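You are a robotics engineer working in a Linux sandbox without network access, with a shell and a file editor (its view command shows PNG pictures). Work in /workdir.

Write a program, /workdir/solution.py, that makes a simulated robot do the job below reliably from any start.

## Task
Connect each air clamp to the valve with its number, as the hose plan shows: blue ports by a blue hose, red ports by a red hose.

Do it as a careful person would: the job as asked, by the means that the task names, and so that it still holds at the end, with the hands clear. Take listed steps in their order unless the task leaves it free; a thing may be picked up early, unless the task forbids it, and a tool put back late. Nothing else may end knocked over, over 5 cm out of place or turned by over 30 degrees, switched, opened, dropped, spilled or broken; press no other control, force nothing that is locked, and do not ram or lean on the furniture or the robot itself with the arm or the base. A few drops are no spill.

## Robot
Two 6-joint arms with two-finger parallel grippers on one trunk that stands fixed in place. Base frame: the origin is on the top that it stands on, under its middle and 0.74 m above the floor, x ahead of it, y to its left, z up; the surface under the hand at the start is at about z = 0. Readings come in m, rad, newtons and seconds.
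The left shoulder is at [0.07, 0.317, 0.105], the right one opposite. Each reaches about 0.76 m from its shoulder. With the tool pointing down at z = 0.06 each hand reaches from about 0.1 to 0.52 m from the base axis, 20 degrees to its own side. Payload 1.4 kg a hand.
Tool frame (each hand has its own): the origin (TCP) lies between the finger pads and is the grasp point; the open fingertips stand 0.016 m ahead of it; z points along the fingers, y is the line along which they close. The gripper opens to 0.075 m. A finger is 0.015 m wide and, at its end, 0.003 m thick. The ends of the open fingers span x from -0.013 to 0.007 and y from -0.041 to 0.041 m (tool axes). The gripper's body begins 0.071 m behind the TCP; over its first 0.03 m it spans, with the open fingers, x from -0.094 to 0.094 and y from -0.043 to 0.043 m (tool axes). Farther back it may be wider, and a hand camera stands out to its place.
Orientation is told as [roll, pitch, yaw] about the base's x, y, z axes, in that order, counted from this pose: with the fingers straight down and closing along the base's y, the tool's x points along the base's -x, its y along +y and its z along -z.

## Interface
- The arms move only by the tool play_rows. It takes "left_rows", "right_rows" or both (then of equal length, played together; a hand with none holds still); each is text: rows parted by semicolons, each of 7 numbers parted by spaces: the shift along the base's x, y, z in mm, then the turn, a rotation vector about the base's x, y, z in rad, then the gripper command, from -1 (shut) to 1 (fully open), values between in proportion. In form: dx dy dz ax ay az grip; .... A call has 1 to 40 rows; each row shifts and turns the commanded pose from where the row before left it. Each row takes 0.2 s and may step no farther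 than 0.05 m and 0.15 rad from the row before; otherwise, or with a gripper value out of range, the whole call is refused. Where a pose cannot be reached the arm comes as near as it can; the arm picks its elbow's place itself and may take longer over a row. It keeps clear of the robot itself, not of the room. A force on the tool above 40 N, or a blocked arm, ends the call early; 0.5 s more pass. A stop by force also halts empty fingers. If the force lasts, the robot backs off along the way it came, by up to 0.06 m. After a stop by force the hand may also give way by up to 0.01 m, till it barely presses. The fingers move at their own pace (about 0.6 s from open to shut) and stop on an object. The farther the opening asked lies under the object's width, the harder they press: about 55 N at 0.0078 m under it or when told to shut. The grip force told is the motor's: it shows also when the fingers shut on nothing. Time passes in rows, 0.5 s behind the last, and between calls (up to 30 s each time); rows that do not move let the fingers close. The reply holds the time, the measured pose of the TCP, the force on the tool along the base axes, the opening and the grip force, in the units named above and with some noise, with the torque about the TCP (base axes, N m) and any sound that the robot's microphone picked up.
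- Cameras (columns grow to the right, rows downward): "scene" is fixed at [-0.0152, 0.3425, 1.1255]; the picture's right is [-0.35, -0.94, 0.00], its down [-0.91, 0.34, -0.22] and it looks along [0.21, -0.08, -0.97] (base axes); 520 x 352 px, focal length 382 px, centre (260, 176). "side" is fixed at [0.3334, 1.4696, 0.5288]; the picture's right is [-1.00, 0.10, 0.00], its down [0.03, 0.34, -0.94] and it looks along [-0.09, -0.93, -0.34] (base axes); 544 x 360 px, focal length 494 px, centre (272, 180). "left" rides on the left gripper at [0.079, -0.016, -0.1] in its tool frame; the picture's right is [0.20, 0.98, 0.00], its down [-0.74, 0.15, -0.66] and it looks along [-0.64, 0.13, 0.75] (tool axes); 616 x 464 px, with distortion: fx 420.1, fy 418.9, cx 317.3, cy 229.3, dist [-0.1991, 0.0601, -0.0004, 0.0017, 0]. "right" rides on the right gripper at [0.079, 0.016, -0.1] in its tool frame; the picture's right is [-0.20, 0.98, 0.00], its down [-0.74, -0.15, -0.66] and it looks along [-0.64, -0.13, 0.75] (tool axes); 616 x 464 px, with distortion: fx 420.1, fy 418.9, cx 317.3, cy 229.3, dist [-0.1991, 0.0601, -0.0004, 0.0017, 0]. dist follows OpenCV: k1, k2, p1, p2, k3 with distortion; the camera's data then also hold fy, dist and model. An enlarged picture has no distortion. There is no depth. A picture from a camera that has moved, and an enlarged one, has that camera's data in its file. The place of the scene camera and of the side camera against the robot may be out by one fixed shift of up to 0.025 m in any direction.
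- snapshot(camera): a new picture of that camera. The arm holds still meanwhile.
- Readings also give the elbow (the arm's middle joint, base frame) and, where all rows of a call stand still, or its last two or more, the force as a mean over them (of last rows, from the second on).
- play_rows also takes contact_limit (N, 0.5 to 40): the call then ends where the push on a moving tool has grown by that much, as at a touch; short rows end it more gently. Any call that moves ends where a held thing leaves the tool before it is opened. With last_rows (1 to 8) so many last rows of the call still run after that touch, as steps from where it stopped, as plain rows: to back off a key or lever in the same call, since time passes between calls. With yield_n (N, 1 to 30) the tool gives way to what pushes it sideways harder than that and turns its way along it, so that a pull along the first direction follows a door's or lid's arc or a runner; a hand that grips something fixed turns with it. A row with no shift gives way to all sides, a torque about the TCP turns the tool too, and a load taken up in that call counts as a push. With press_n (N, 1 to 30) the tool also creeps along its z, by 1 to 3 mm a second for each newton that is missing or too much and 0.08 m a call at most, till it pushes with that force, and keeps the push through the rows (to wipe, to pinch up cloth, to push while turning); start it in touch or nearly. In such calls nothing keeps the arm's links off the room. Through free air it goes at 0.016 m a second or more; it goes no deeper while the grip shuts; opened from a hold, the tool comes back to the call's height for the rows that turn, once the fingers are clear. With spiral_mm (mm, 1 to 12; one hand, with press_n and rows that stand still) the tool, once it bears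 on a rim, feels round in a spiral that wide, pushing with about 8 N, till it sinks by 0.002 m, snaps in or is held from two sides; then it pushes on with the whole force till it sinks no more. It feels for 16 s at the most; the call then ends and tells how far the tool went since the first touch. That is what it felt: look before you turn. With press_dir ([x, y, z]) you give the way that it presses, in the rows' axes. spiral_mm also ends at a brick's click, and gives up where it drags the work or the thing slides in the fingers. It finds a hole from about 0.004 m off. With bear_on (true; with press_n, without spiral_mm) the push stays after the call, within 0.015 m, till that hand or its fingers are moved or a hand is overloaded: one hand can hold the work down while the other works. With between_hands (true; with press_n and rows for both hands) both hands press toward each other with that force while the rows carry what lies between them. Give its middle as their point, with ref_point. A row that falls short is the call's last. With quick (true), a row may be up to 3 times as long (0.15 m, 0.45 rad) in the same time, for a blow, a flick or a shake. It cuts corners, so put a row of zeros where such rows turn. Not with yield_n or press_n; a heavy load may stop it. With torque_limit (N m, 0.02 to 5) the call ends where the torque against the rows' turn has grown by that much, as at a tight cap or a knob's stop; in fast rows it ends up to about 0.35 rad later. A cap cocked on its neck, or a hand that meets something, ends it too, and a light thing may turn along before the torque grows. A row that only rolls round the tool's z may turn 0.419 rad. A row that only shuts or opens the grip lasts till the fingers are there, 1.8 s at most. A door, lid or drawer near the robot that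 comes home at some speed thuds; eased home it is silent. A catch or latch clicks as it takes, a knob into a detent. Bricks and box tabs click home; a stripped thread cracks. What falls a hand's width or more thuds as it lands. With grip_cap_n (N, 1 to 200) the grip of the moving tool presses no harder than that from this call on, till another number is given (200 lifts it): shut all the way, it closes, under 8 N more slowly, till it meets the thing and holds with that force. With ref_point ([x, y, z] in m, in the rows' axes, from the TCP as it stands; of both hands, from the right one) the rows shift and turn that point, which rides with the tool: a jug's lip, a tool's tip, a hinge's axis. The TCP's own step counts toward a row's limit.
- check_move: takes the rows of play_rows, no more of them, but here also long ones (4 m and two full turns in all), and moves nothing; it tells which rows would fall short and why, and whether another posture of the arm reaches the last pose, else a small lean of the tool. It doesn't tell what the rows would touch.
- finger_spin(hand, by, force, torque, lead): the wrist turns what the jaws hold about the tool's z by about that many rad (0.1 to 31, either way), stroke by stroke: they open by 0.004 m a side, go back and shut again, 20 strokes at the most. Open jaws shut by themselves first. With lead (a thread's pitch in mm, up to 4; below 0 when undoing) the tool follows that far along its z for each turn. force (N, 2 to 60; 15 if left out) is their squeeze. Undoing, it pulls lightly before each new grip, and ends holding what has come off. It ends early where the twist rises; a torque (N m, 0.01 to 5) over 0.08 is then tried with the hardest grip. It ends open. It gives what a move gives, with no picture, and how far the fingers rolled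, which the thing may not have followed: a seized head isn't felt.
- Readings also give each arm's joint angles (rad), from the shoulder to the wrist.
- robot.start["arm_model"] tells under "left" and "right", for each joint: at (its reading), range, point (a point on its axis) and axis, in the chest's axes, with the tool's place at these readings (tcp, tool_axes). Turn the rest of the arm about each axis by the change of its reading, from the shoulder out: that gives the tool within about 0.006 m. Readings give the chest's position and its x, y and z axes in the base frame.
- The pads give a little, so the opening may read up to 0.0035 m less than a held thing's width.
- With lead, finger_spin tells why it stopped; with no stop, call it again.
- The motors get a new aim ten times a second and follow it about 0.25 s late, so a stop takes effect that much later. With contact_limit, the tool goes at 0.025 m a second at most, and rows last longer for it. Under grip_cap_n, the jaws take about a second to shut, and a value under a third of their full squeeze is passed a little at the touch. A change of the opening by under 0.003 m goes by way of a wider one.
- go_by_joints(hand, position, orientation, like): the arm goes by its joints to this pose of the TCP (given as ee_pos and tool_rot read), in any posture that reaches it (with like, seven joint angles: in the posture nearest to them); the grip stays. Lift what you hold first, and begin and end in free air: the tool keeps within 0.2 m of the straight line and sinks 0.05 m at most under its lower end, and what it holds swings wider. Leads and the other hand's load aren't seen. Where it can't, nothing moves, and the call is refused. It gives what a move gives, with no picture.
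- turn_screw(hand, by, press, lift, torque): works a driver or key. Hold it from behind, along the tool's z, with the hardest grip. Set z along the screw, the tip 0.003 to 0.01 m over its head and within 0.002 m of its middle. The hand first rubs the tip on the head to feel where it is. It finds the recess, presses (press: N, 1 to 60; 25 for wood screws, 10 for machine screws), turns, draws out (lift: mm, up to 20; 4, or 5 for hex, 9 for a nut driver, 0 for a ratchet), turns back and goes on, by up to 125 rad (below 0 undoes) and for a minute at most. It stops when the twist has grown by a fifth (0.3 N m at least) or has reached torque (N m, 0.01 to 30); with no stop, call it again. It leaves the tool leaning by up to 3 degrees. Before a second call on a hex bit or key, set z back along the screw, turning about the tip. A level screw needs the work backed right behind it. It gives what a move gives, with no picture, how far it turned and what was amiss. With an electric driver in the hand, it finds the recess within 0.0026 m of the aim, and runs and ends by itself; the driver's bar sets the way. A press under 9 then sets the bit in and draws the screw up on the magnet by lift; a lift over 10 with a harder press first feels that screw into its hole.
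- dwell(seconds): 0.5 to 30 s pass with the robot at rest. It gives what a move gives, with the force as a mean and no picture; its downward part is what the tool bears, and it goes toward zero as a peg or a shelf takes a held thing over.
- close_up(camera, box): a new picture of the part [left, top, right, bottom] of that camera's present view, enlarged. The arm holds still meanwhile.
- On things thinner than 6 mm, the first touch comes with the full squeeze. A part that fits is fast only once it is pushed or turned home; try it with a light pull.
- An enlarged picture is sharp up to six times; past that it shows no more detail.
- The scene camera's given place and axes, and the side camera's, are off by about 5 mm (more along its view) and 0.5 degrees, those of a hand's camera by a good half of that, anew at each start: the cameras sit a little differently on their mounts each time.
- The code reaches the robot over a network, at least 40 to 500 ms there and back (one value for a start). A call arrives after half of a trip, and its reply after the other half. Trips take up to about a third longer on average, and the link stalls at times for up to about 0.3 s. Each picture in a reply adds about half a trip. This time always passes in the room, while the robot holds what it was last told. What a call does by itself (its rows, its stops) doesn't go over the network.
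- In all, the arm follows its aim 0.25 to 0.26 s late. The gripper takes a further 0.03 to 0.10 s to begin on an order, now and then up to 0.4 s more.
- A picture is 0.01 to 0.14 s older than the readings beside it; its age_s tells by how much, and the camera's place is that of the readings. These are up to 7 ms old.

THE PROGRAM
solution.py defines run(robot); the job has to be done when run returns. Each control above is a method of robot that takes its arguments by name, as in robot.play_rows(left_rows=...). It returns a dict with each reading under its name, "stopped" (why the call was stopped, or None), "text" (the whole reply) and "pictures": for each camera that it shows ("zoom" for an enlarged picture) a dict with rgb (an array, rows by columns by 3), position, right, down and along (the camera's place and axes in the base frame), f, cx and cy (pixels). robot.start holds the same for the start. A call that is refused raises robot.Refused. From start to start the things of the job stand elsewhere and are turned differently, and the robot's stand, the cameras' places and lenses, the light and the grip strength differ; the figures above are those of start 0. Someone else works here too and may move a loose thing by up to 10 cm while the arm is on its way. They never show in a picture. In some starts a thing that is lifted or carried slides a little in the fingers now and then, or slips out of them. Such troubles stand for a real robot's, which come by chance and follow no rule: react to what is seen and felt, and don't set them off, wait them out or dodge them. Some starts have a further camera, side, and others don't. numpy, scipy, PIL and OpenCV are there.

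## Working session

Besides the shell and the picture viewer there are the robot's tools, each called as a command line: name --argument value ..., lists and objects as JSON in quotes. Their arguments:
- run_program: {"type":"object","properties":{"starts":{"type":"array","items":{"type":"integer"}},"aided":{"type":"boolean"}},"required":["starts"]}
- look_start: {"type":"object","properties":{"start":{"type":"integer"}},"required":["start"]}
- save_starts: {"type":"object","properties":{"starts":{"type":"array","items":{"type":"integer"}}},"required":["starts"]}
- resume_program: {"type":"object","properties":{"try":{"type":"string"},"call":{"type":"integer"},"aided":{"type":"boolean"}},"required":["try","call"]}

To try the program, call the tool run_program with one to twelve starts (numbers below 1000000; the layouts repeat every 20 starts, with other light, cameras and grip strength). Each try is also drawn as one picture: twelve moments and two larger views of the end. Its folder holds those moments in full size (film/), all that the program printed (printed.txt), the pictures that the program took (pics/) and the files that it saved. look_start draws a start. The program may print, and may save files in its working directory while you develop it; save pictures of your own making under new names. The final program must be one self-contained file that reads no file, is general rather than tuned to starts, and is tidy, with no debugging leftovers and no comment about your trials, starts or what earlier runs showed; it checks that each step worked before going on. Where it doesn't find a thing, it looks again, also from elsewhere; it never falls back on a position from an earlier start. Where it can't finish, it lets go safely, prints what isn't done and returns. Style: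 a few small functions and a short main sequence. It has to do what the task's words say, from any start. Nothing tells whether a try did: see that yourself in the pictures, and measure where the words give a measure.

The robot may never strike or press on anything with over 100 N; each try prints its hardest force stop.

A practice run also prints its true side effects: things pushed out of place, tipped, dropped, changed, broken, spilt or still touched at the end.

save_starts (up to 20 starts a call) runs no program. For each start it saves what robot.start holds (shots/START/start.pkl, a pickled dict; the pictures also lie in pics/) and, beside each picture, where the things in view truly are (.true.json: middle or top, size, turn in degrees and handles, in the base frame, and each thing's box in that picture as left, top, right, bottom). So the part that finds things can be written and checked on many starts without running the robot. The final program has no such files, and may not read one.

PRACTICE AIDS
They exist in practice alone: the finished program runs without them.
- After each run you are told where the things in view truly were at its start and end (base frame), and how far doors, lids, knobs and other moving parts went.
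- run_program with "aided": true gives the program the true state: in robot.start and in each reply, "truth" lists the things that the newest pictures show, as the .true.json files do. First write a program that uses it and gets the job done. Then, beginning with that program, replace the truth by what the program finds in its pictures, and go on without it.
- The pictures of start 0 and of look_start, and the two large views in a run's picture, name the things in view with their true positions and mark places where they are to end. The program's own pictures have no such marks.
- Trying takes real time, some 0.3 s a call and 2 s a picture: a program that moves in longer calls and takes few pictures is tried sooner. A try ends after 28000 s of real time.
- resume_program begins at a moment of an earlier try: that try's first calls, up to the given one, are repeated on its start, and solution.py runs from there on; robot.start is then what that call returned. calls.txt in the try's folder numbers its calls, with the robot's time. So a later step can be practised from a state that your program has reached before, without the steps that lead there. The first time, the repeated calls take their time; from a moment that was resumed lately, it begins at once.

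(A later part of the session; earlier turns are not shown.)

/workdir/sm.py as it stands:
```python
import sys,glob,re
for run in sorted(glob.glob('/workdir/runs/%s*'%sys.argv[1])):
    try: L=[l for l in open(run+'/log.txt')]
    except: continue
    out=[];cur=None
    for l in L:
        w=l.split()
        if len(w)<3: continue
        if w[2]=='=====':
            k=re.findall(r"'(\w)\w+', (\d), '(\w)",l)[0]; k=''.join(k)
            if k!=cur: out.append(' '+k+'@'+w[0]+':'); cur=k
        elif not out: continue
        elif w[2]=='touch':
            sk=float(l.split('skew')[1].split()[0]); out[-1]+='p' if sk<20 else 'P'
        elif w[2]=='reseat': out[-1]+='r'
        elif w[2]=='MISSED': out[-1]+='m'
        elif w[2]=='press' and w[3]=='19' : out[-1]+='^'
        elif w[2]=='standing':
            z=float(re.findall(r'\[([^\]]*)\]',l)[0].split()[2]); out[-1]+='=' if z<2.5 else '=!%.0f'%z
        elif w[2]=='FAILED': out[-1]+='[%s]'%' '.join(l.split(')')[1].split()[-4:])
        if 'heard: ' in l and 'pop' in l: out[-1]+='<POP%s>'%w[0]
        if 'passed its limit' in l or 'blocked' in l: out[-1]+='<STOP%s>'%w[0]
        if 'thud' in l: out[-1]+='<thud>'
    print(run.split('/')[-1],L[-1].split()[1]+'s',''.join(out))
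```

run_program --starts '[112,113,114,115,116,117,118,119]' --aided true

```text
start 112: the program ran to its end; ended at 459 s after 360 calls; force stops 1, the hardest at 42 N; side effects: none; picture: runs/035_start112/film.png
truly, at the start (base frame, m): blue clamp hose middle [0.159, 0.475, 0.003]; blue hose plug middle [0.114, 0.37, 0.007], turned 167.0 degrees; blue hose plug middle [0.153, 0.361, 0.007], turned 167.0 degrees; red clamp hose middle [0.299, 0.642, 0.003]; red hose plug middle [0.28, 0.529, 0.007], turned -180.0 degrees; red hose plug middle [0.32, 0.529, 0.007], turned -180.0 degrees; blue clamp hose middle [0.443, 0.626, 0.003]; blue hose plug middle [0.384, 0.526, 0.007], turned 160.0 degrees; blue hose plug middle [0.422, 0.514, 0.007], turned 162.0 degrees; red clamp hose middle [0.46, 0.655, 0.005]; red hose plug middle [0.486, 0.538, 0.007], turned -160.0 degrees; red hose plug middle [0.527, 0.568, 0.007], turned -159.0 degrees; blue clamp hose middle [0.26, -0.112, 0.003]; blue hose plug middle [0.183, -0.026, 0.007], turned 33.0 degrees; blue hose plug middle [0.218, -0.008, 0.007], turned 29.0 degrees; red clamp hose middle [0.325, -0.132, 0.005]
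truly, at the end (base frame, m): blue clamp hose middle [0.159, 0.475, 0.003]; blue hose plug middle [0.114, 0.37, 0.007], turned 167.0 degrees; blue hose plug middle [0.153, 0.361, 0.007], turned 167.0 degrees; red clamp hose middle [0.458, 0.426, 0.111]; red hose plug middle [0.499, 0.346, 0.055], turned 13.0 degrees; red hose plug middle [0.365, 0.41, 0.055], turned 120.0 degrees; blue clamp hose middle [0.44, 0.419, 0.11]; blue hose plug middle [0.466, 0.346, 0.055], turned 11.0 degrees; blue hose plug middle [0.365, 0.377, 0.055], turned 87.0 degrees; red clamp hose middle [0.476, 0.661, 0.003]; red hose plug middle [0.491, 0.547, 0.007], turned -166.0 degrees; red hose plug middle [0.528, 0.56, 0.007], turned -162.0 degrees; blue clamp hose middle [0.26, -0.112, 0.003]; blue hose plug middle [0.183, -0.026, 0.007], turned 33.0 degrees; blue hose plug middle [0.218, -0.008, 0.007], turned 29.0 degrees; red clamp hose middle [0.325, -0.132, 0.005]
stopped at ('valve', 1, 'blue') 4
b (-241,120,7) (-202,111,7) | r v1r:55 c1r:55 | b v1b:55 c1b:55 | r (136,297,7) (173,310,7) | b (-172,-276,7) (-137,-258,7) | r

start 113: the program ran to its end; ended at 428 s after 367 calls; force stops 0; side effects: none; picture: runs/035_start113/film.png
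truly, at the start (base frame, m): blue clamp hose middle [0.229, 0.565, 0.003]; blue hose plug middle [0.157, 0.476, 0.007], turned 151.0 degrees; blue hose plug middle [0.192, 0.457, 0.007], turned 151.0 degrees; red clamp hose middle [0.319, 0.631, 0.003]; red hose plug middle [0.3, 0.518, 0.007], turned -179.0 degrees; red hose plug middle [0.34, 0.518, 0.007], turned -179.0 degrees; blue clamp hose middle [0.44, 0.64, 0.003]; blue hose plug middle [0.387, 0.538, 0.007], turned 163.0 degrees; blue hose plug middle [0.425, 0.526, 0.007], turned 163.0 degrees; red clamp hose middle [0.553, 0.629, 0.003]; red hose plug middle [0.52, 0.519, 0.007], turned 174.0 degrees; red hose plug middle [0.56, 0.514, 0.007], turned 174.0 degrees; blue clamp hose middle [0.138, -0.047, 0.003]; blue hose plug middle [0.131, 0.067, 0.007], turned -7.0 degrees; blue hose plug middle [0.171, 0.062, 0.007], turned -7.0 degrees; red clamp hose middle [0.346, -0.12, 0.003]
truly, at the end (base frame, m): blue clamp hose middle [0.229, 0.565, 0.003]; blue hose plug middle [0.157, 0.476, 0.007], turned 151.0 degrees; blue hose plug middle [0.192, 0.457, 0.007], turned 151.0 degrees; red clamp hose middle [0.46, 0.425, 0.092]; red hose plug middle [0.499, 0.346, 0.055], turned 2.0 degrees; red hose plug middle [0.365, 0.41, 0.055], turned 89.0 degrees; blue clamp hose middle [0.469, 0.356, 0.074]; blue hose plug middle [0.467, 0.346, 0.055], turned -85.0 degrees; blue hose plug middle [0.365, 0.377, 0.055], turned 55.0 degrees; red clamp hose middle [0.553, 0.629, 0.003]; red hose plug middle [0.52, 0.519, 0.007], turned 174.0 degrees; red hose plug middle [0.56, 0.514, 0.007], turned 174.0 degrees; blue clamp hose middle [0.138, -0.047, 0.003]; blue hose plug middle [0.131, 0.067, 0.007],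 turned -7.0 degrees; blue hose plug middle [0.171, 0.062, 0.007], turned -7.0 degrees; red clamp hose middle [0.346, -0.12, 0.003]
stopped at ('valve', 1, 'blue') 4
b (-198,226,7) (-163,207,7) | r v1r:55 c1r:55 | b v1b:55 c1b:55 | r (165,269,7) (205,264,7) | b (-224,-183,7) (-184,-188,7) | r

start 114: the program ran to its end; ended at 304 s after 209 calls; force stops 0; side effects: none; picture: runs/035_start114/film.png
truly, at the start (base frame, m): blue clamp hose middle [0.091, 0.548, 0.003]; blue hose plug middle [0.103, 0.434, 0.007], turned -164.0 degrees; blue hose plug middle [0.141, 0.445, 0.007], turned -164.0 degrees; red clamp hose middle [0.341, 0.636, 0.003]; red hose plug middle [0.31, 0.526, 0.007], turned 175.0 degrees; red hose plug middle [0.35, 0.522, 0.007], turned 175.0 degrees; blue clamp hose middle [0.444, 0.649, 0.003]; blue hose plug middle [0.394, 0.539, 0.007], turned 162.0 degrees; blue hose plug middle [0.436, 0.542, 0.007], turned 161.0 degrees; red clamp hose middle [0.511, 0.61, 0.003]; red hose plug middle [0.506, 0.496, 0.007], turned -178.0 degrees; red hose plug middle [0.545, 0.501, 0.007], turned -170.0 degrees; blue clamp hose middle [0.06, -0.058, 0.003]; blue hose plug middle [0.107, 0.046, 0.007], turned -34.0 degrees; blue hose plug middle [0.14, 0.023, 0.007], turned -34.0 degrees; red clamp hose middle [0.283, -0.13, 0.003]
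truly, at the end (base frame, m): blue clamp hose middle [0.091, 0.548, 0.003]; blue hose plug middle [0.103, 0.434, 0.007], turned -164.0 degrees; blue hose plug middle [0.141, 0.445, 0.007], turned -164.0 degrees; red clamp hose middle [0.448, 0.405, 0.045]; red hose plug middle [0.463, 0.409, 0.021], turned 69.0 degrees; red hose plug middle [0.365, 0.41, 0.055], turned 95.0 degrees; blue clamp hose middle [0.443, 0.656, 0.003]; blue hose plug middle [0.401, 0.55, 0.007], turned 172.0 degrees; blue hose plug middle [0.436, 0.542, 0.007], turned 163.0 degrees; red clamp hose middle [0.511, 0.61, 0.003]; red hose plug middle [0.506, 0.496, 0.007], turned -178.0 degrees; red hose plug middle [0.545, 0.501, 0.007], turned -170.0 degrees; blue clamp hose middle [0.06, -0.058, 0.003]; blue hose plug middle [0.107, 0.046, 0.007], turned -34.0 degrees; blue hose plug middle [0.14, 0.023, 0.007], turned -34.0 degrees; red clamp hose middle [0.283, -0.13, 0.003]
stopped at ('valve', 1, 'red') 1
b (-252,184,7) (-214,195,7) | r (108,159,21) c1r:55 | b (46,300,7) (81,292,7) | r (151,246,7) (190,251,7) | b (-248,-204,7) (-215,-227,7) | r

start 115: the program ran to its end; ended at 554 s after 468 calls; force stops 1, the hardest at 42 N; side effects: none; picture: runs/035_start115/film.png
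truly, at the start (base frame, m): blue clamp hose middle [0.247, 0.643, 0.003]; blue hose plug middle [0.196, 0.541, 0.007], turned 164.0 degrees; blue hose plug middle [0.235, 0.529, 0.007], turned 164.0 degrees; red clamp hose middle [0.324, 0.629, 0.003]; red hose plug middle [0.307, 0.516, 0.007], turned -179.0 degrees; red hose plug middle [0.347, 0.517, 0.007], turned -179.0 degrees; blue clamp hose middle [0.39, 0.609, 0.003]; blue hose plug middle [0.388, 0.494, 0.007], turned -171.0 degrees; blue hose plug middle [0.427, 0.501, 0.007], turned -171.0 degrees; red clamp hose middle [0.469, 0.634, 0.003]; red hose plug middle [0.497, 0.523, 0.007], turned -156.0 degrees; red hose plug middle [0.533, 0.539, 0.007], turned -156.0 degrees; blue clamp hose middle [0.191, -0.051, 0.003]; blue hose plug middle [0.123, 0.041, 0.007], turned 26.0 degrees; blue hose plug middle [0.159, 0.059, 0.007], turned 26.0 degrees; red clamp hose middle [0.402, -0.139, 0.004]
truly, at the end (base frame, m): blue clamp hose middle [0.247, 0.643, 0.003]; blue hose plug middle [0.196, 0.541, 0.007], turned 164.0 degrees; blue hose plug middle [0.235, 0.529, 0.007], turned 164.0 degrees; red clamp hose middle [0.461, 0.406, 0.084]; red hose plug middle [0.5, 0.346, 0.055], turned 13.0 degrees; red hose plug middle [0.365, 0.41, 0.055], turned 87.0 degrees; blue clamp hose middle [0.429, 0.426, 0.125]; blue hose plug middle [0.365, 0.377, 0.055], turned 84.0 degrees; blue hose plug middle [0.467, 0.346, 0.055], turned 130.0 degrees; red clamp hose middle [0.469, 0.634, 0.003]; red hose plug middle [0.497, 0.523, 0.007], turned -155.0 degrees; red hose plug middle [0.533, 0.539, 0.007], turned -156.0 degrees; blue clamp hose middle [0.191, -0.051, 0.003]; blue hose plug middle [0.123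, 0.041, 0.007], turned 26.0 degrees; blue hose plug middle [0.159, 0.059, 0.007], turned 26.0 degrees; red clamp hose middle [0.402, -0.139, 0.004]
stopped at ('valve', 1, 'blue') 4
b (-159,291,7) (-120,279,7) | r v1r:55 c1r:55 | b c1b:55 v1b:55 | r (142,273,7) (178,289,7) | b (-232,-209,7) (-196,-191,7) | r

start 116: the program ran to its end; ended at 620 s after 467 calls; force stops 2, the hardest at 44 N; side effects: none; picture: runs/035_start116/film.png
truly, at the start (base frame, m): blue clamp hose middle [0.23, 0.63, 0.004]; blue hose plug middle [0.175, 0.531, 0.007], turned 158.0 degrees; blue hose plug middle [0.215, 0.515, 0.007], turned 165.0 degrees; red clamp hose middle [0.263, 0.629, 0.005]; red hose plug middle [0.285, 0.519, 0.007], turned -160.0 degrees; red hose plug middle [0.328, 0.531, 0.007], turned -153.0 degrees; blue clamp hose middle [0.396, 0.655, 0.003]; blue hose plug middle [0.391, 0.541, 0.007], turned -172.0 degrees; blue hose plug middle [0.431, 0.546, 0.007], turned -172.0 degrees; red clamp hose middle [0.494, 0.619, 0.003]; red hose plug middle [0.507, 0.505, 0.007], turned -163.0 degrees; red hose plug middle [0.546, 0.516, 0.007], turned -163.0 degrees; blue clamp hose middle [0.128, 0.023, 0.003]; blue hose plug middle [0.098, 0.133, 0.007], turned 5.0 degrees; blue hose plug middle [0.138, 0.137, 0.007], turned 5.0 degrees; red clamp hose middle [0.285, -0.155, 0.003]
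truly, at the end (base frame, m): blue clamp hose middle [0.433, 0.471, 0.007]; blue hose plug middle [0.324, 0.502, 0.007], turned 80.0 degrees; blue hose plug middle [0.322, 0.486, 0.007], turned 73.0 degrees; red clamp hose middle [0.466, 0.411, 0.051]; red hose plug middle [0.499, 0.346, 0.055], turned 3.0 degrees; red hose plug middle [0.365, 0.41, 0.055], turned 83.0 degrees; blue clamp hose middle [0.448, 0.401, 0.081]; blue hose plug middle [0.389, 0.495, 0.011], turned -130.0 degrees; blue hose plug middle [0.366, 0.378, 0.055], turned -65.0 degrees; red clamp hose middle [0.494, 0.619, 0.003]; red hose plug middle [0.507, 0.505, 0.007], turned -163.0 degrees; red hose plug middle [0.546, 0.516, 0.007], turned -163.0 degrees; blue clamp hose middle [0.128, 0.023, 0.003]; blue hose plug middle [0.098, 0.133, 0.007], turned 5.0 degrees; blue hose plug middle [0.138, 0.137, 0.007], turned 5.0 degrees; red clamp hose middle [0.285, -0.155, 0.003]
stopped at ('valve', 1, 'blue') 3
b (-31,252,7) (-33,236,7) | r v1r:55 c1r:55 | b (34,245,11) c1b:55 | r (152,255,7) (191,266,7) | b (-257,-117,7) (-217,-113,7) | r

start 117: the program ran to its end; ended at 712 s after 475 calls; force stops 1, the hardest at 42 N; side effects: none; picture: runs/035_start117/film.png
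truly, at the start (base frame, m): blue clamp hose middle [0.188, 0.616, 0.003]; blue hose plug middle [0.201, 0.502, 0.007], turned -163.0 degrees; blue hose plug middle [0.24, 0.514, 0.007], turned -163.0 degrees; red clamp hose middle [0.335, 0.649, 0.003]; red hose plug middle [0.303, 0.539, 0.007], turned 174.0 degrees; red hose plug middle [0.342, 0.535, 0.007], turned 174.0 degrees; blue clamp hose middle [0.444, 0.604, 0.003]; blue hose plug middle [0.391, 0.503, 0.007], turned 162.0 degrees; blue hose plug middle [0.429, 0.49, 0.007], turned 162.0 degrees; red clamp hose middle [0.548, 0.618, 0.003]; red hose plug middle [0.504, 0.512, 0.007], turned 167.0 degrees; red hose plug middle [0.543, 0.503, 0.007], turned 167.0 degrees; blue clamp hose middle [0.137, -0.03, 0.003]; blue hose plug middle [0.128, 0.084, 0.007], turned -6.0 degrees; blue hose plug middle [0.168, 0.08, 0.007], turned -6.0 degrees; red clamp hose middle [0.28, -0.105, 0.003]
truly, at the end (base frame, m): blue clamp hose middle [0.188, 0.616, 0.003]; blue hose plug middle [0.201, 0.502, 0.007], turned -163.0 degrees; blue hose plug middle [0.24, 0.514, 0.007], turned -163.0 degrees; red clamp hose middle [0.457, 0.421, 0.074]; red hose plug middle [0.499, 0.346, 0.055], turned 4.0 degrees; red hose plug middle [0.365, 0.41, 0.055], turned 95.0 degrees; blue clamp hose middle [0.448, 0.4, 0.084]; blue hose plug middle [0.365, 0.377, 0.055], turned -5.0 degrees; blue hose plug middle [0.466, 0.346, 0.055], turned -24.0 degrees; red clamp hose middle [0.548, 0.618, 0.003]; red hose plug middle [0.504, 0.512, 0.007], turned 167.0 degrees; red hose plug middle [0.543, 0.503, 0.007], turned 167.0 degrees; blue clamp hose middle [0.137, -0.03, 0.003]; blue hose plug middle [0.128, 0.084, 0.007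], turned -6.0 degrees; blue hose plug middle [0.168, 0.08, 0.007], turned -6.0 degrees; red clamp hose middle [0.28, -0.105, 0.003]
stopped at ('valve', 1, 'blue') 4
b (-154,252,7) (-115,264,7) | r v1r:55 c1r:55 | b c1b:55 v1b:55 | r (149,262,7) (188,253,7) | b (-227,-166,7) (-187,-170,7) | r

start 118: the program ran to its end; ended at 1162 s after 832 calls; force stops 4, the hardest at 43 N; side effects: none; picture: runs/035_start118/film.png
truly, at the start (base frame, m): blue clamp hose middle [0.23, 0.606, 0.003]; blue hose plug middle [0.178, 0.504, 0.007], turned 163.0 degrees; blue hose plug middle [0.216, 0.492, 0.007], turned 163.0 degrees; red clamp hose middle [0.332, 0.628, 0.003]; red hose plug middle [0.304, 0.517, 0.007], turned 176.0 degrees; red hose plug middle [0.344, 0.514, 0.007], turned 176.0 degrees; blue clamp hose middle [0.41, 0.637, 0.003]; blue hose plug middle [0.394, 0.524, 0.007], turned -178.0 degrees; blue hose plug middle [0.434, 0.525, 0.007], turned -178.0 degrees; red clamp hose middle [0.562, 0.639, 0.003]; red hose plug middle [0.512, 0.536, 0.007], turned 164.0 degrees; red hose plug middle [0.551, 0.525, 0.007], turned 164.0 degrees; blue clamp hose middle [0.166, -0.025, 0.003]; blue hose plug middle [0.11, 0.075, 0.007], turned 19.0 degrees; blue hose plug middle [0.148, 0.088, 0.007], turned 19.0 degrees; red clamp hose middle [0.29, -0.146, 0.003]
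truly, at the end (base frame, m): blue clamp hose middle [0.23, 0.606, 0.003]; blue hose plug middle [0.178, 0.504, 0.007], turned 163.0 degrees; blue hose plug middle [0.216, 0.492, 0.007], turned 163.0 degrees; red clamp hose middle [0.451, 0.419, 0.065]; red hose plug middle [0.499, 0.346, 0.055], turned 34.0 degrees; red hose plug middle [0.365, 0.41, 0.055], turned 82.0 degrees; blue clamp hose middle [0.458, 0.342, 0.072]; blue hose plug middle [0.465, 0.346, 0.055], turned 94.0 degrees; blue hose plug middle [0.365, 0.377, 0.055], turned -31.0 degrees; red clamp hose middle [0.562, 0.639, 0.003]; red hose plug middle [0.512, 0.536, 0.007], turned 164.0 degrees; red hose plug middle [0.551, 0.525, 0.007], turned 164.0 degrees; blue clamp hose middle [0.166, -0.025, 0.003]; blue hose plug middle [0.11, 0.075, 0.007], turned 19.0 degrees; blue hose plug middle [0.148, 0.088, 0.007], turned 19.0 degrees; red clamp hose middle [0.29, -0.146, 0.003]
stopped at ('valve', 1, 'blue') 4
b (-177,254,7) (-139,242,7) | r v1r:55 c1r:55 | b v1b:55 c1b:55 | r (157,286,7) (196,275,7) | b (-245,-175,7) (-207,-162,7) | r

start 119: the program ran to its end; ended at 371 s after 344 calls; force stops 0; side effects: none; picture: runs/035_start119/film.png
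truly, at the start (base frame, m): blue clamp hose middle [0.126, 0.586, 0.003]; blue hose plug middle [0.126, 0.471, 0.007], turned -170.0 degrees; blue hose plug middle [0.166, 0.479, 0.007], turned -170.0 degrees; red clamp hose middle [0.294, 0.601, 0.003]; red hose plug middle [0.301, 0.486, 0.007], turned -167.0 degrees; red hose plug middle [0.34, 0.495, 0.007], turned -167.0 degrees; blue clamp hose middle [0.412, 0.628, 0.003]; blue hose plug middle [0.388, 0.516, 0.007], turned 178.0 degrees; blue hose plug middle [0.428, 0.515, 0.007], turned 178.0 degrees; red clamp hose middle [0.558, 0.609, 0.003]; red hose plug middle [0.545, 0.495, 0.007], turned -177.0 degrees; red hose plug middle [0.585, 0.498, 0.007], turned -177.0 degrees; blue clamp hose middle [0.204, -0.064, 0.003]; blue hose plug middle [0.127, 0.021, 0.007], turned 32.0 degrees; blue hose plug middle [0.16, 0.042, 0.007], turned 33.0 degrees; red clamp hose middle [0.318, -0.1, 0.004]
truly, at the end (base frame, m): blue clamp hose middle [0.126, 0.586, 0.003]; blue hose plug middle [0.126, 0.471, 0.007], turned -170.0 degrees; blue hose plug middle [0.166, 0.479, 0.007], turned -170.0 degrees; red clamp hose middle [0.461, 0.424, 0.094]; red hose plug middle [0.499, 0.346, 0.055], turned -2.0 degrees; red hose plug middle [0.365, 0.41, 0.055], turned 59.0 degrees; blue clamp hose middle [0.452, 0.411, 0.098]; blue hose plug middle [0.467, 0.346, 0.055], turned -1.0 degrees; blue hose plug middle [0.365, 0.377, 0.055], turned 83.0 degrees; red clamp hose middle [0.558, 0.609, 0.003]; red hose plug middle [0.545, 0.495, 0.007], turned -177.0 degrees; red hose plug middle [0.585, 0.498, 0.007], turned -177.0 degrees; blue clamp hose middle [0.204, -0.064, 0.003]; blue hose plug middle [0.127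, 0.021, 0.007], turned 32.0 degrees; blue hose plug middle [0.16, 0.042, 0.007], turned 33.0 degrees; red clamp hose middle [0.318, -0.1, 0.004]
stopped at ('valve', 1, 'blue') 4
b (-229,221,7) (-189,229,7) | r v1r:55 c1r:55 | b v1b:55 c1b:55 | r (190,245,7) (230,248,7) | b (-228,-229,7) (-195,-208,7) | r
```

```bash
cd /workdir && python3 sm.py 035; cat > pv.py <<'E'
import sys,glob,re,numpy as np
rows=[]
for run in sorted(glob.glob('/workdir/runs/%s*'%sys.argv[1])):
    cur=None
    for l in open(run+'/log.txt'):
        w=l.split()
        if len(w)<3: continue
        v=re.findall(r'\[([^\]]*)\]',l); t=re.findall(r'tilt (\d+)',l)
        f=lambda s:','.join('%.0f'%float(x) for x in s.split())
        if w[2]=='=====': key=''.join(re.findall(r"'(\w)\w+', (\d), '(\w)",l)[0])
        if w[2]=='ring': ring=w[6]+' '+w[7]+' s'+w[-1]
        if w[2]=='before': cur=[int(t[0]),'%s %s %s t%s %s'%(run[-3:],w[0],key,t[0],ring)]; rows.append(cur)
        elif cur is None: continue
        elif w[2]=='press' and w[3]=='9': cur[1]+=' |9 %s T%s'%(f(v[0]),t[0] if t else '')
        elif w[2]=='pivot': cur[1]+=' |pv %s'%f(v[0])
        elif w[2]=='held' and '|pv' in cur[1] and '|st' not in cur[1]: cur[1]+=' φ%s s%s'%(l.split('phi')[1].split()[0],l.split('support')[1].split()[0])
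        elif w[2]=='straight': cur[1]+=' |st %s T%s'%(f(v[0]),t[0] if t else '')
        elif w[2]=='press': cur[1]+=' ^'+('S' if 'snap' in l else '')
        elif w[2]=='MISSED': cur[1]+=' MISS'; cur=None
        elif w[2]=='standing': cur[1]+=' OK'; cur=None
        elif w[2]=='FAILED': cur[1]+=' FAIL'; cur=None
for r in sorted(rows)[::int(sys.argv[2]) if len(sys.argv)>2 else 1]: print(r[1])
E
python3 pv.py 035 | head -100
```

```text
035_start112 455.6s  c1r@12:pmm<STOP111>m= v1r@132:pmm= c1b@238:pm= v1b@308:p=
035_start113 425.9s  c1r@12:pmr= v1r@70:pmm= c1b@171:pm= v1b@244:pmmrm=
035_start114 301.9s  c1r@12:p= v1r@51:p[seen between the fingers]p[seen between the fingers]p[seen between the fingers]p[out of the fingers]P[close on the plug]
035_start115 551.8s  c1r@12:pmr= v1r@89:pmm[seen between the fingers]p[seen between the fingers]pm<STOP269>mmr= c1b@324:p= v1b@383:pm=
035_start116 616.9s  c1r@12:p= v1r@54:pr= c1b@98:pm<STOP154>mmmmrrr<STOP272>mm= v1b@328:[plug was not found][plug was not found][plug was not found][plug was not found][plug was not found]
035_start117 706.8s  c1r@12:pm= v1r@76:pm= c1b@144:[is out of reach]p<STOP183>mmmmmmmm[did not click in]p= v1b@389:pm=
035_start118 1158.8s  c1r@12:p= v1r@46:p[seen between the fingers]p[seen between the fingers]<STOP118>pr[seen between the fingers]prmmmr= c1b@305:pmmr<thud>[out of the fingers]pmrm= v1b@450:p[seen between the fingers]prr[close on the plug]p[seen between the fingers]prmm<STOP671>m<STOP700>mm<STOP748>mmrr=
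035_start119 369.8s  c1r@12:pm= v1r@83:pmm= c1b@186:pmm= v1b@271:pm=
115 310 v1r t4 h-145 b-53 s0.91 |9 -0,0,-11 T4 ^S OK
116 83 v1r t4 h-145 b-53 s0.88 |9 2,-0,-11 T4 ^S OK
118 812 v1b t4 h-145 b-40 s0.86 |9 1,2,-8 T4 ^S OK
119 324 v1b t4 h-135 b-45 s0.90 |9 1,1,-11 T4 ^S OK
112 223 v1r t5 h-145 b-55 s0.87 |9 3,0,-11 T3 ^S OK
113 59 c1r t5 h-120 b-53 s0.90 |9 -0,-1,-11 T5 ^S OK
118 439 c1b t5 h-125 b-57 s0.86 |9 2,-1,-10 T2 ^S OK
112 121 c1r t6 h-115 b-55 s0.86 |9 3,-0,-9 T5 ^S OK
112 297 c1b t6 h-125 b-55 s0.86 |9 1,-0,-10 T4 ^S OK
117 129 v1r t6 h-145 b-55 s0.87 |9 0,1,-12 T5 ^S OK
119 260 c1b t6 h-125 b-55 s0.85 |9 1,0,-9 T6 ^S OK
113 157 v1r t7 h-145 b-55 s0.89 |9 1,0,-10 T7 ^S OK
116 317 c1b t7 h-125 b-52 s0.89 |9 3,-2,-8 T6 ^S OK
117 65 c1r t7 h-115 b-55 s0.91 |9 0,-0,-6 T7 ^S OK
119 171 v1r t7 h-145 b-55 s0.91 |9 1,0,-10 T6 ^S OK
113 344 v1b t8 h-145 b-58 s0.89 |9 -2,-1,-10 T9 ^ ^ ^S OK
115 445 v1b t9 h-145 b-55 s0.89 |9 -0,-0,-10 T8 ^ ^ ^S OK
113 309 v1b t10 h-145 b-58 s0.89 |9 -3,-2,-6 T18 |pv -2,-1,-3 φ66 s0.52 |st -4,-2,-11 T13 ^ ^ ^ ^ ^ MISS
115 71 c1r t10 h-120 b-53 s0.93 |9 1,1,-6 T6 |pv 1,-0,-6 φ58 s0.79 |st -1,-0,-12 T4 ^S OK
119 137 v1r t11 h-145 b-55 s0.89 |9 -0,-1,-10 T11 |pv -2,0,-2 φ70 s0.70 |st 1,0,-11 T12 ^ ^ ^ ^ ^ MISS
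113 125 v1r t12 h-145 b-55 s0.88 |9 -1,0,-11 T11 |pv -3,0,-2 φ70 s0.75 |st -0,2,-12 T12 ^ ^ ^ ^ ^ MISS
118 684 v1b t13 h-145 b-55 s0.87 |9 -1,-1,-8 T15 |pv -2,-1,-4 φ69 s0.56 |st 0,-0,-11 T15 ^ ^ ^ MISS
118 421 c1b t14 h-125 b-57 s0.89 |9 -1,-0,-3 T9 |pv -2,0,-2 φ65 s0.78 |st -3,-0,-4 T6 MISS
116 256 c1b t15 h-125 b-50 s0.89 |9 -0,0,-8 T15 |pv -2,-0,-3 φ65 s0.64 |st 1,-0,-10 T12 ^ ^ ^ MISS
116 285 c1b t15 h-105 b-50 s0.71 |9 -0,0,-7 T13 |pv -3,0,-3 φ63 s0.57 |st -1,1,-10 T12 ^ ^ ^ ^ ^ MISS
118 732 v1b t16 h-145 b-53 s0.89 |9 -2,-1,-8 T17 |pv -4,-1,-3 φ69 s0.52 |st -2,-0,-10 T19 ^ ^ ^ MISS
112 190 v1r t17 h-145 b-55 s0.87 |9 2,2,-10 T14 |pv -3,-1,-2 φ68 s0.67 |st 1,2,-11 T12 ^ ^ ^ ^ ^ MISS
113 92 v1r t17 h-145 b-55 s0.89 |9 1,-1,-9 T18 |pv -4,-1,-2 φ75 s0.73 |st 2,-0,-10 T18 ^ ^ ^ ^ ^ MISS
114 177 v1r t17 h-140 b-55 s0.65 |9 -4,1,-5 T15 FAIL
117 444 v1b t17 h-145 b-55 s0.90 |9 4,1,-10 T13 |pv -3,-1,-2 φ65 s0.56 |st 2,1,-12 T8 ^ ^ ^S OK
118 222 v1r t17 h-145 b-58 s0.89 |9 -0,0,-5 T24 |pv -6,-1,-3 φ85 s0.51 |st 4,-1,-4 T31 MISS
118 714 v1b t17 h-145 b-53 s0.89 |9 3,-2,-4 T17 |pv -3,-0,-2 φ72 s0.54 |st 6,-1,-4 T16 MISS
119 105 v1r t17 h-145 b-55 s0.90 |9 1,0,-9 T17 |pv -5,-1,-3 φ75 s0.66 |st 3,1,-11 T16 ^ ^ ^ ^ ^ MISS
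114 29 c1r t18 h-115 b-55 s0.92 |9 1,-0,-6 T17 |pv -2,1,-3 φ63 s0.80 |st -0,1,-10 T7 ^ ^ ^S OK
115 365 c1b t18 h-125 b-55 s0.91 |9 2,-1,-6 T16 |pv 0,0,-4 φ62 s0.83 |st 2,-1,-11 T4 ^S OK
116 34 c1r t18 h-120 b-55 s0.89 |9 1,1,-7 T16 |pv -1,0,-3 φ64 s0.81 |st 1,2,-10 T7 ^ ^S OK
117 30 c1r t18 h-115 b-55 s0.92 |9 0,-0,-7 T17 |pv -3,0,-2 φ70 s0.75 |st 1,-0,-9 T13 ^ ^ ^ ^ ^ MISS
112 95 c1r t19 h-120 b-55 s0.88 |9 1,1,-7 T16 |pv -2,-0,-3 φ68 s0.71 |st 1,1,-10 T11 ^ ^ ^ MISS
118 653 v1b t19 h-145 b-55 s0.89 |9 -0,-1,-7 T20 |pv -3,-1,-2 φ75 s0.55 |st 4,-1,-9 T16 ^ ^ ^ ^ MISS
115 411 v1b t21 h-145 b-55 s0.92 |9 2,-0,-9 T18 |pv -4,-1,-4 φ73 s0.59 |st 3,-0,-11 T14 ^ ^ ^ ^ ^ MISS
117 97 v1r t21 h-145 b-55 s0.90 |9 2,-2,-8 T18 |pv -4,-1,-3 φ70 s0.73 |st 2,-1,-11 T12 ^ ^ ^ ^ ^ MISS
113 226 c1b t22 h-125 b-55 s0.87 |9 -0,1,-2 T16 |pv 4,-1,-9 φ56 s0.65 |st 3,-0,-11 T1 ^S OK
118 618 v1b t22 h-145 b-55 s0.89 |9 -1,0,-8 T21 |pv -4,-1,-3 φ74 s0.49 |st -1,0,-9 T20 ^ ^ ^ ^ ^ MISS
118 758 v1b t22 h-145 b-53 s0.91 |9 1,1,-9 T21 |pv -5,-2,-2 φ78 s0.42 |st 2,0,-9 T24 ^ ^ ^ ^ ^ MISS
115 280 v1r t25 h-140 b-52 s0.91 |9 -2,1,-4 T19 |pv -6,-1,-5 φ22 s0.27 φ74 s0.30 |st -4,-1,-4 T37 MISS
117 250 c1b t25 h-125 b-55 s0.86 |9 -1,0,-3 T19 |pv -1,-0,-4 φ83 s0.64 |st 11,-1,-5 T22 MISS
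119 229 c1b t25 h-125 b-55 s0.81 |9 2,-0,-5 T23 |pv -2,0,-3 φ70 s0.60 |st 4,1,-9 T12 ^ ^ ^ ^ ^ MISS
112 63 c1r t26 h-115 b-55 s0.89 |9 0,1,-6 T24 |pv -3,-0,-2 φ74 s0.70 |st 2,1,-9 T15 ^ ^ ^ ^ ^ MISS
115 253 v1r t26 h-140 b-52 s0.92 |9 2,1,-6 T23 |pv -3,-1,-4 φ78 s0.49 |st 9,-1,-9 T18 ^ ^ ^ MISS
115 222 v1r t27 h-140 b-52 s0.92 |9 0,-1,-6 T27 |pv -5,-1,-3 φ78 s0.44 |st 4,-0,-7 T21 ^ ^ ^ ^ ^ MISS
112 29 c1r t28 h-115 b-55 s0.88 |9 1,-0,-7 T28 |pv -4,0,-2 φ77 s0.75 |st 3,0,-7 T19 ^ ^ ^ ^ ^ MISS
117 273 c1b t28 h-125 b-55 s0.85 |9 0,0,-2 T22 |pv -1,-1,-5 φ85 s0.65 |st 10,-2,-4 T23 MISS
118 240 v1r t28 h-145 b-58 s0.87 |9 -6,-0,-7 T31 |pv -7,-1,-2 φ84 s0.49 |st -4,-2,-8 T28 ^ ^ ^ ^ ^ MISS
119 31 c1r t28 h-115 b-55 s0.90 |9 0,0,-6 T29 |pv -4,-0,-2 φ78 s0.71 |st 3,1,-6 T19 ^ ^ ^ ^ ^ MISS
117 290 c1b t30 h-125 b-55 s0.81 |9 -3,-1,-3 T24 |pv 0,0,-6 φ86 s0.65 |st 10,-2,-5 T25 MISS
118 283 v1r t30 h-145 b-60 s0.90 |9 -1,-1,-7 T30 |pv 1,0,-8 φ54 s0.34 |st -6,0,-13 T3 ^S OK
118 586 v1b t30 h-145 b-55 s0.91 |9 -2,1,-8 T33 |pv -3,-2,-4 φ77 s0.46 |st 2,-2,-9 T19 ^ ^ ^ ^ ^ MISS
112 156 v1r t31 h-145 b-55 s0.88 |9 2,1,-6 T29 |pv -4,-2,-4 φ76 s0.65 |st 5,0,-9 T17 ^ ^ ^ ^ ^ MISS
112 331 v1b t31 h-140 b-55 s0.87 |9 2,1,-5 T28 |pv -1,-0,-3 φ63 s0.64 |st 1,2,-10 T7 ^ ^S OK
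113 193 c1b t31 h-105 b-55 s0.77 |9 -0,0,-3 T27 |pv -2,-0,-4 φ77 s0.56 |st 5,0,-6 T19 ^ ^ ^ ^ ^ MISS
117 231 c1b t31 h-105 b-50 s0.77 |9 -0,0,-2 T27 |pv -2,-0,-5 φ80 s0.46 |st 10,-0,-4 T23 MISS
118 28 c1r t31 h-115 b-55 s0.88 |9 3,-1,-4 T29 |pv 2,1,-5 φ61 s0.57 |st 3,0,-10 T4 ^S OK
119 292 v1b t31 h-145 b-55 s0.87 |9 3,0,-6 T29 |pv -2,-1,-4 φ72 s0.60 |st 7,-0,-10 T11 ^ ^ ^ ^ ^ MISS
112 266 c1b t32 h-105 b-55 s0.71 |9 4,-0,-5 T32 |pv -2,0,-2 φ74 s0.46 |st 9,-1,-7 T13 ^ ^ ^ ^ ^ MISS
116 115 c1b t32 h-105 b-55 s0.65 |9 1,0,-6 T34 |pv -4,-0,-2 φ80 s0.53 |st 5,-0,-6 T20 ^ ^ ^ ^ ^ MISS
117 412 v1b t32 h-145 b-55 s0.90 |9 -1,-0,-3 T29 |pv -1,-1,-6 φ77 s0.46 |st 5,-0,-7 T17 ^ ^ ^ ^ ^ MISS
118 323 c1b t32 h-105 b-55 s0.76 |9 -2,-0,-2 T27 |pv -3,-0,-6 φ86 s0.61 |st 5,-1,-4 T26 MISS
117 329 c1b t33 h-125 b-52 s0.85 |9 -2,1,-4 T27 |pv -1,-1,-6 φ93 s0.60 |st 10,-2,-3 T35 MISS
117 369 c1b t33 h-125 b-55 s0.81 |9 2,-1,-6 T33 |pv -0,-0,-6 φ63 s0.50 |st 2,-0,-11 T7 ^ ^S OK
119 211 c1b t33 h-105 b-53 s0.74 |9 -1,0,-1 T31 |pv -2,1,-4 φ80 s0.68 |st 6,0,-3 T24 MISS
117 309 c1b t34 h-125 b-52 s0.89 |9 -0,-0,-1 T27 |pv 2,-0,-7 φ86 s0.62 |st 14,-2,-4 T27 MISS
118 190 v1r t35 h-145 b-58 s0.81 |9 -2,1,-9 T37 |pv -5,-2,-3 φ67 s0.53 |st -6,-0,-12 T17 ^ ^ ^ ^ ^ MISS
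115 108 v1r t36 h-140 b-55 s0.83 |9 -3,0,-4 T35 |pv -3,-2,-6 φ94 s0.61 |st 7,-2,-5 T36 MISS
119 65 c1r t36 h-120 b-53 s0.86 |9 1,0,-5 T35 |pv 4,-0,-7 φ55 s0.52 |st 2,0,-11 T3 ^S OK
116 188 c1b t38 h-120 b-53 s0.82 |9 -3,-1,-2 T37 |pv 0,1,-8 φ103 s0.43 |st 16,-1,-0 T48 MISS
118 149 v1r t38 h-145 b-58 s0.92 |9 -2,-0,-5 T43 |pv 10,6,-19 φ108 s0.07 φ82 s0.07 FAIL
115 126 v1r t39 h-145 b-55 s0.84 |9 -4,0,-5 T44 |pv -3,-1,-5 φ85 s0.23 φ99 s0.47 |st 8,-2,-3 T40 MISS
118 341 c1b t39 h-125 b-47 s0.91 |9 -4,1,-4 T42 |pv 3,2,-9 φ108 s0.55 |st 21,4,0 T58 MISS
116 171 c1b t40 h-110 b-55 s0.80 |9 2,-2,-3 T39 |pv -1,4,-5 φ91 s0.45 |st 15,3,-1 T30 MISS
113 33 c1r t42 h-115 b-55 s0.83 |9 -0,1,-2 T43 |pv 6,5,-10 φ110 s0.49 |st 29,7,-0 T54 MISS
113 263 v1b t43 h-140 b-55 s0.89 |9 -2,0,-3 T42 |pv 2,1,-11 φ47 s0.14 φ91 s0.41 |st 14,2,-5 T56 MISS
118 471 v1b t43 h-140 b-55 s0.89 |9 -4,-0,-5 T46 |pv 4,1,-14 φ43 s0.12 φ115 s0.27 FAIL
118 105 v1r t44 h-140 b-55 s0.83 |9 -1,3,-6 T50 |pv 3,4,-11 φ48 s0.13 φ95 s0.19 FAIL
115 187 v1r t45 h-140 b-52 s0.83 |9 1,-0,-3 T44 |pv 3,1,-10 φ20 s0.17 φ97 s0.22 FAIL
117 200 c1b t45 h-105 b-55 s0.74 |9 3,-0,-5 T44 |pv -4,0,-4 φ81 s0.51 |st 7,0,-7 T19 ^ ^ ^ ^ ^ MISS
114 70 v1r t46 h-140 b-55 s0.84 |9 -2,1,-5 T48 |pv 4,3,-13 φ22 s0.08 φ114 s0.25 FAIL
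115 32 c1r t46 h-115 b-55 s0.87 |9 -1,1,-1 T43 |pv 8,4,-12 φ98 s0.34 |st 26,7,-7 T56 ^ ^ ^ ^ ^ MISS
117 180 c1b t46 h-105 b-55 s0.73 |9 -4,-0,9 T41 |pv 3,3,-4 φ100 s0.53 |st 19,3,13 T43 MISS
115 146 v1r t47 h-145 b-53 s0.89 |9 -2,3,-5 T51 |pv 4,2,-13 φ116 s0.08 φ-5 s0.12 FAIL
116 151 c1b t47 h-105 b-48 s0.76 |9 -9,-8,9 T44 |pv 4,3,-4 φ95 s0.57 |st 17,-6,14 T46 MISS
118 70 v1r t47 h-140 b-55 s0.84 |9 -4,-1,-3 T45 |pv 2,2,-12 φ72 s0.14 φ93 s0.24 FAIL
114 108 v1r t49 h-135 b-55 s0.87 |9 1,2,-8 T53 |pv 9,7,-18 φ79 s0.14 φ117 s0.17 FAIL
113 280 v1b t51 h-145 b-53 s0.84 |9 0,0,-6 T59 |pv 7,2,-13 φ119 s0.32 |st 33,2,-3 T73 MISS
118 390 c1b t52 h-110 b-48 s0.82 |9 1,-1,-3 T52 |pv 9,18,-15 φ117 s0.37 |st 38,19,0 T68 MISS
116 211 c1b t53 h-125 b-50 s0.85 |9 0,0,-0 T51 |pv 10,9,-13 φ112 s0.55 |st 37,10,1 T60 MISS
```

```bash
cd /workdir && awk '$1>=27 && $1<=52' runs/035_start112/log.txt | cut -c1-190;  awk '$1>=104 && $1<=120' runs/035_start119/log.txt | cut -c1-190
```

```text
  27   56.1    . 1 p [ 12.8 166.7  92.3] h245 b-55 F [-0.3, 0.3, -0.1] M [-0.01, 0.01, 0.01] w13.8 g57   
  28   56.1 held [ 2.3 -0.1 10.3] phi 84 was 83 support 0.86 TRUE [0.369, 0.422, 0.078] yaw 100.0 tilt 27 | true-mine [-5.13  1.91 -3.22] mine -203/29
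  28   56.1 ring ('clamp', 1, 'red') h-115 b-55 [ 1.12 -0.86  0.99] 0.88
  29   57.9    . 1 p [ 13.4 164.9  85.9] h245 b-55 F [-0.2, -0.5, 0.6] M [0.03, 0.03, -0.02] w13.8 g58   
  29   57.9 before [-0.53  0.31  6.56] tilt 28
  30   59.2    . 3 p [ 13.9 162.6  76.9] h245 b-55 F [-0.7, 0.1, 0.4] M [-0.03, -0.02, -0.05] w13.8 g57   
  30   59.2 near [ 1.38 -1.11 -2.44]
  31   61.1    . 6 p [ 13.9 163.   75.3] h245 b-55 F [-1.5, 0.7, 6.7] M [-0.01, 0.03, 0.0] w13.8 g57   
  31   61.1 caught [ 1.02 -0.96 -4.12]
  32   62.5    . 3 p [ 13.3 163.8  72.9] h245 b-55 F [-2.8, -2.7, 16.7] M [-0.2, 0.07, 0.04] w13.8 g57   
  33   62.5 press 9 [ 0.53 -0.1  -6.52] [ 10.5 169.1  59.6] tilt 28
  34   64.3    . 1 p [ 14.1 164.8  71.9] h246 b-55 F [-1.2, 1.0, 9.8] M [0.02, -0.01, -0.02] w14.5 g17 {'grip_cap_n': 15}  
  35   66.4    . 7 p [  9.3 155.8  74.2] h246 b-56 F [3.6, 5.3, 7.1] M [0.14, -0.11, -0.02] w14.5 g17   
  36   66.4 pivot [-4.33  0.21 -2.26] [  8.4 166.1  60.6] tilt 17
  37   68.3    . 4 p [ 10.3 158.   73.6] h246 b-56 F [0.9, -1.3, 11.6] M [0.11, -0.03, 0.04] w14.5 g18   
  38   69.8    . 1 p [ 10.3 158.3  73.3] h246 b-56 F [1.2, -1.0, 12.2] M [0.07, 0.02, 0.0] w14.2 g57 {'grip_cap_n': 200}  
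  39   69.8 held [ 1.1 -0.  11.5] phi 77 was 58 support 0.75 TRUE [0.368, 0.416, 0.062] yaw 100.0 tilt 19 | true-mine [-4.56  1.77 -0.36] mine -203/21
  40   69.8 straight [ 2.59  0.03 -6.92] [  8.4 166.1  59.6] tilt 19
  41   72.9    . 5 p [  6.5 158.8  63.4] h245 b-56 F [-6.5, -7.1, 28.5] M [-0.03, -0.09, -0.01] w14.2 g57   
  42   72.9 press 16 0 0 [  3.7   3.7 -16.8] set() [  8.4 166.1  57.6] tilt 20
  43   74.6    . 3 p [  6.5 158.7  62.4] h245 b-56 F [-5.7, -7.2, 33.8] M [0.04, -0.1, -0.02] w14.2 g57   
  44   74.6 press 21 0 0 [  3.8   3.7 -17.8] set() [  8.5 167.1  57.6] tilt 21
  45   76.1    . 2 p [  6.2 159.2  61.4] h245 b-57 F [-5.1, -7.8, 35.4] M [0.08, -0.08, -0.03] w14.1 g57   
  46   76.1 press 24 -2 0 [  3.5   4.1 -18.9] set() [  8.5 167.1  57.6] tilt 21
  47   77.4    . 1 p [  6.1 162.2  60.4] h247 b-54 F [-2.3, -4.9, 33.9] M [0.1, -0.06, -0.03] w14.2 g57   
  48   77.4 press 24 2 3 [  0.8   5.4 -19.9] set() [  8.5 169.1  56.6] tilt 28
  49   78.7    . 1 p [  8.2 161.5  60.1] h245 b-55 F [-1.7, -1.0, 29.1] M [0.06, -0.13, 0.01] w14.1 g57   
  50   78.7 press 24 1 -3 [  0.6   3.2 -20.2] set() [ 10.5 168.1  56.6] tilt 29
  51   80.4    . 3 p [ 14.1 163.   69.2] h245 b-55 F [-3.7, -1.5, 10.2] M [0.08, -0.07, -0.02] w14.1 g57   
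 104  131.2 held [ 3.3  0.2 11.8] phi 75 was 72 support 0.80 TRUE [0.504, 0.348, 0.082] yaw 4.0 tilt 18 | true-mine [ 0.36 -1.3  -4.02] mine -234/20
 104  131.2 ring ('valve', 1, 'red') h-145 b-55 [ 1.14  1.17 -0.14] 0.90
 105  132.6    . 1 p [146.1  97.8  88.3] h215 b-55 F [0.3, -1.1, 0.9] M [-0.01, 0.04, 0.04] w13.8 g56   
 105  132.6 before [-0.9   0.09  6.36] tilt 17
 106  133.8    . 3 p [145.8  96.5  79.2] h215 b-55 F [-0.1, -0.1, 0.9] M [-0.01, 0.01, 0.01] w13.8 g56   
 106  133.8 near [ 0.12 -0.8  -2.72]
 107  136.0    . 8 p [145.5  95.9  75.8] h215 b-55 F [-1.9, -1.1, 8.1] M [-0.02, 0.0, -0.01] w13.8 g56   
 107  136.0 caught [ 0.61 -1.07 -6.14]
 108  137.4    . 4 p [144.5  96.5  72.5] h215 b-55 F [-5.1, -2.3, 16.4] M [0.0, 0.1, -0.01] w13.8 g56   
 109  137.4 press 9 [ 1.11  0.01 -9.46] [151.   99.7  57. ] tilt 17
 110  138.8    . 1 p [145.   97.   71.9] h215 b-56 F [-0.8, 0.2, 12.4] M [0.04, 0.03, -0.02] w14.5 g20 {'grip_cap_n': 15}  
 111  140.6    . 6 p [142.1  93.2  71. ] h216 b-56 F [4.6, 3.5, 9.9] M [0.11, -0.16, -0.03] w14.5 g19   
 112  140.6 pivot [-4.6  -1.34 -2.97] [150.   99.7  56. ] tilt 15
 113  142.3    . 5 p [143.4  96.1  69.7] h216 b-56 F [-5.4, -0.7, 15.6] M [0.06, -0.04, -0.01] w14.5 g19   
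 114  143.6    . 1 p [143.2  96.1  69.6] h216 b-57 F [-3.8, -1.0, 15.9] M [0.05, -0.01, 0.05] w14.1 g56 {'grip_cap_n': 200}  
 115  143.6 held [ 2.2  0.4 12. ] phi 75 was 58 support 0.66 TRUE [0.504, 0.349, 0.06] yaw 5.0 tilt 16 | true-mine [ 2.63 -0.89 -0.02] mine -238/18
 116  143.6 straight [  2.7   0.9 -11.2] [151.   99.7  55. ] tilt 16
 117  146.3    . 7 p [140.1  96.9  60.5] h215 b-55 F [-8.3, -3.8, 26.1] M [0.0, 0.03, -0.01] w14.1 g56   
 118  146.3 press 16 0 0 [  4.9   3.4 -20.3] set() [151.   99.7  55. ] tilt 17
 119  147.8    . 4 p [140.   97.5  58.6] h215 b-55 F [-9.2, -2.5, 31.2] M [0.02, -0.08, -0.02] w14.1 g56   
 120  147.8 press 21 0 0 [  4.6   3.9 -22.2] set() [151.  100.7  55. ] tilt 18
```

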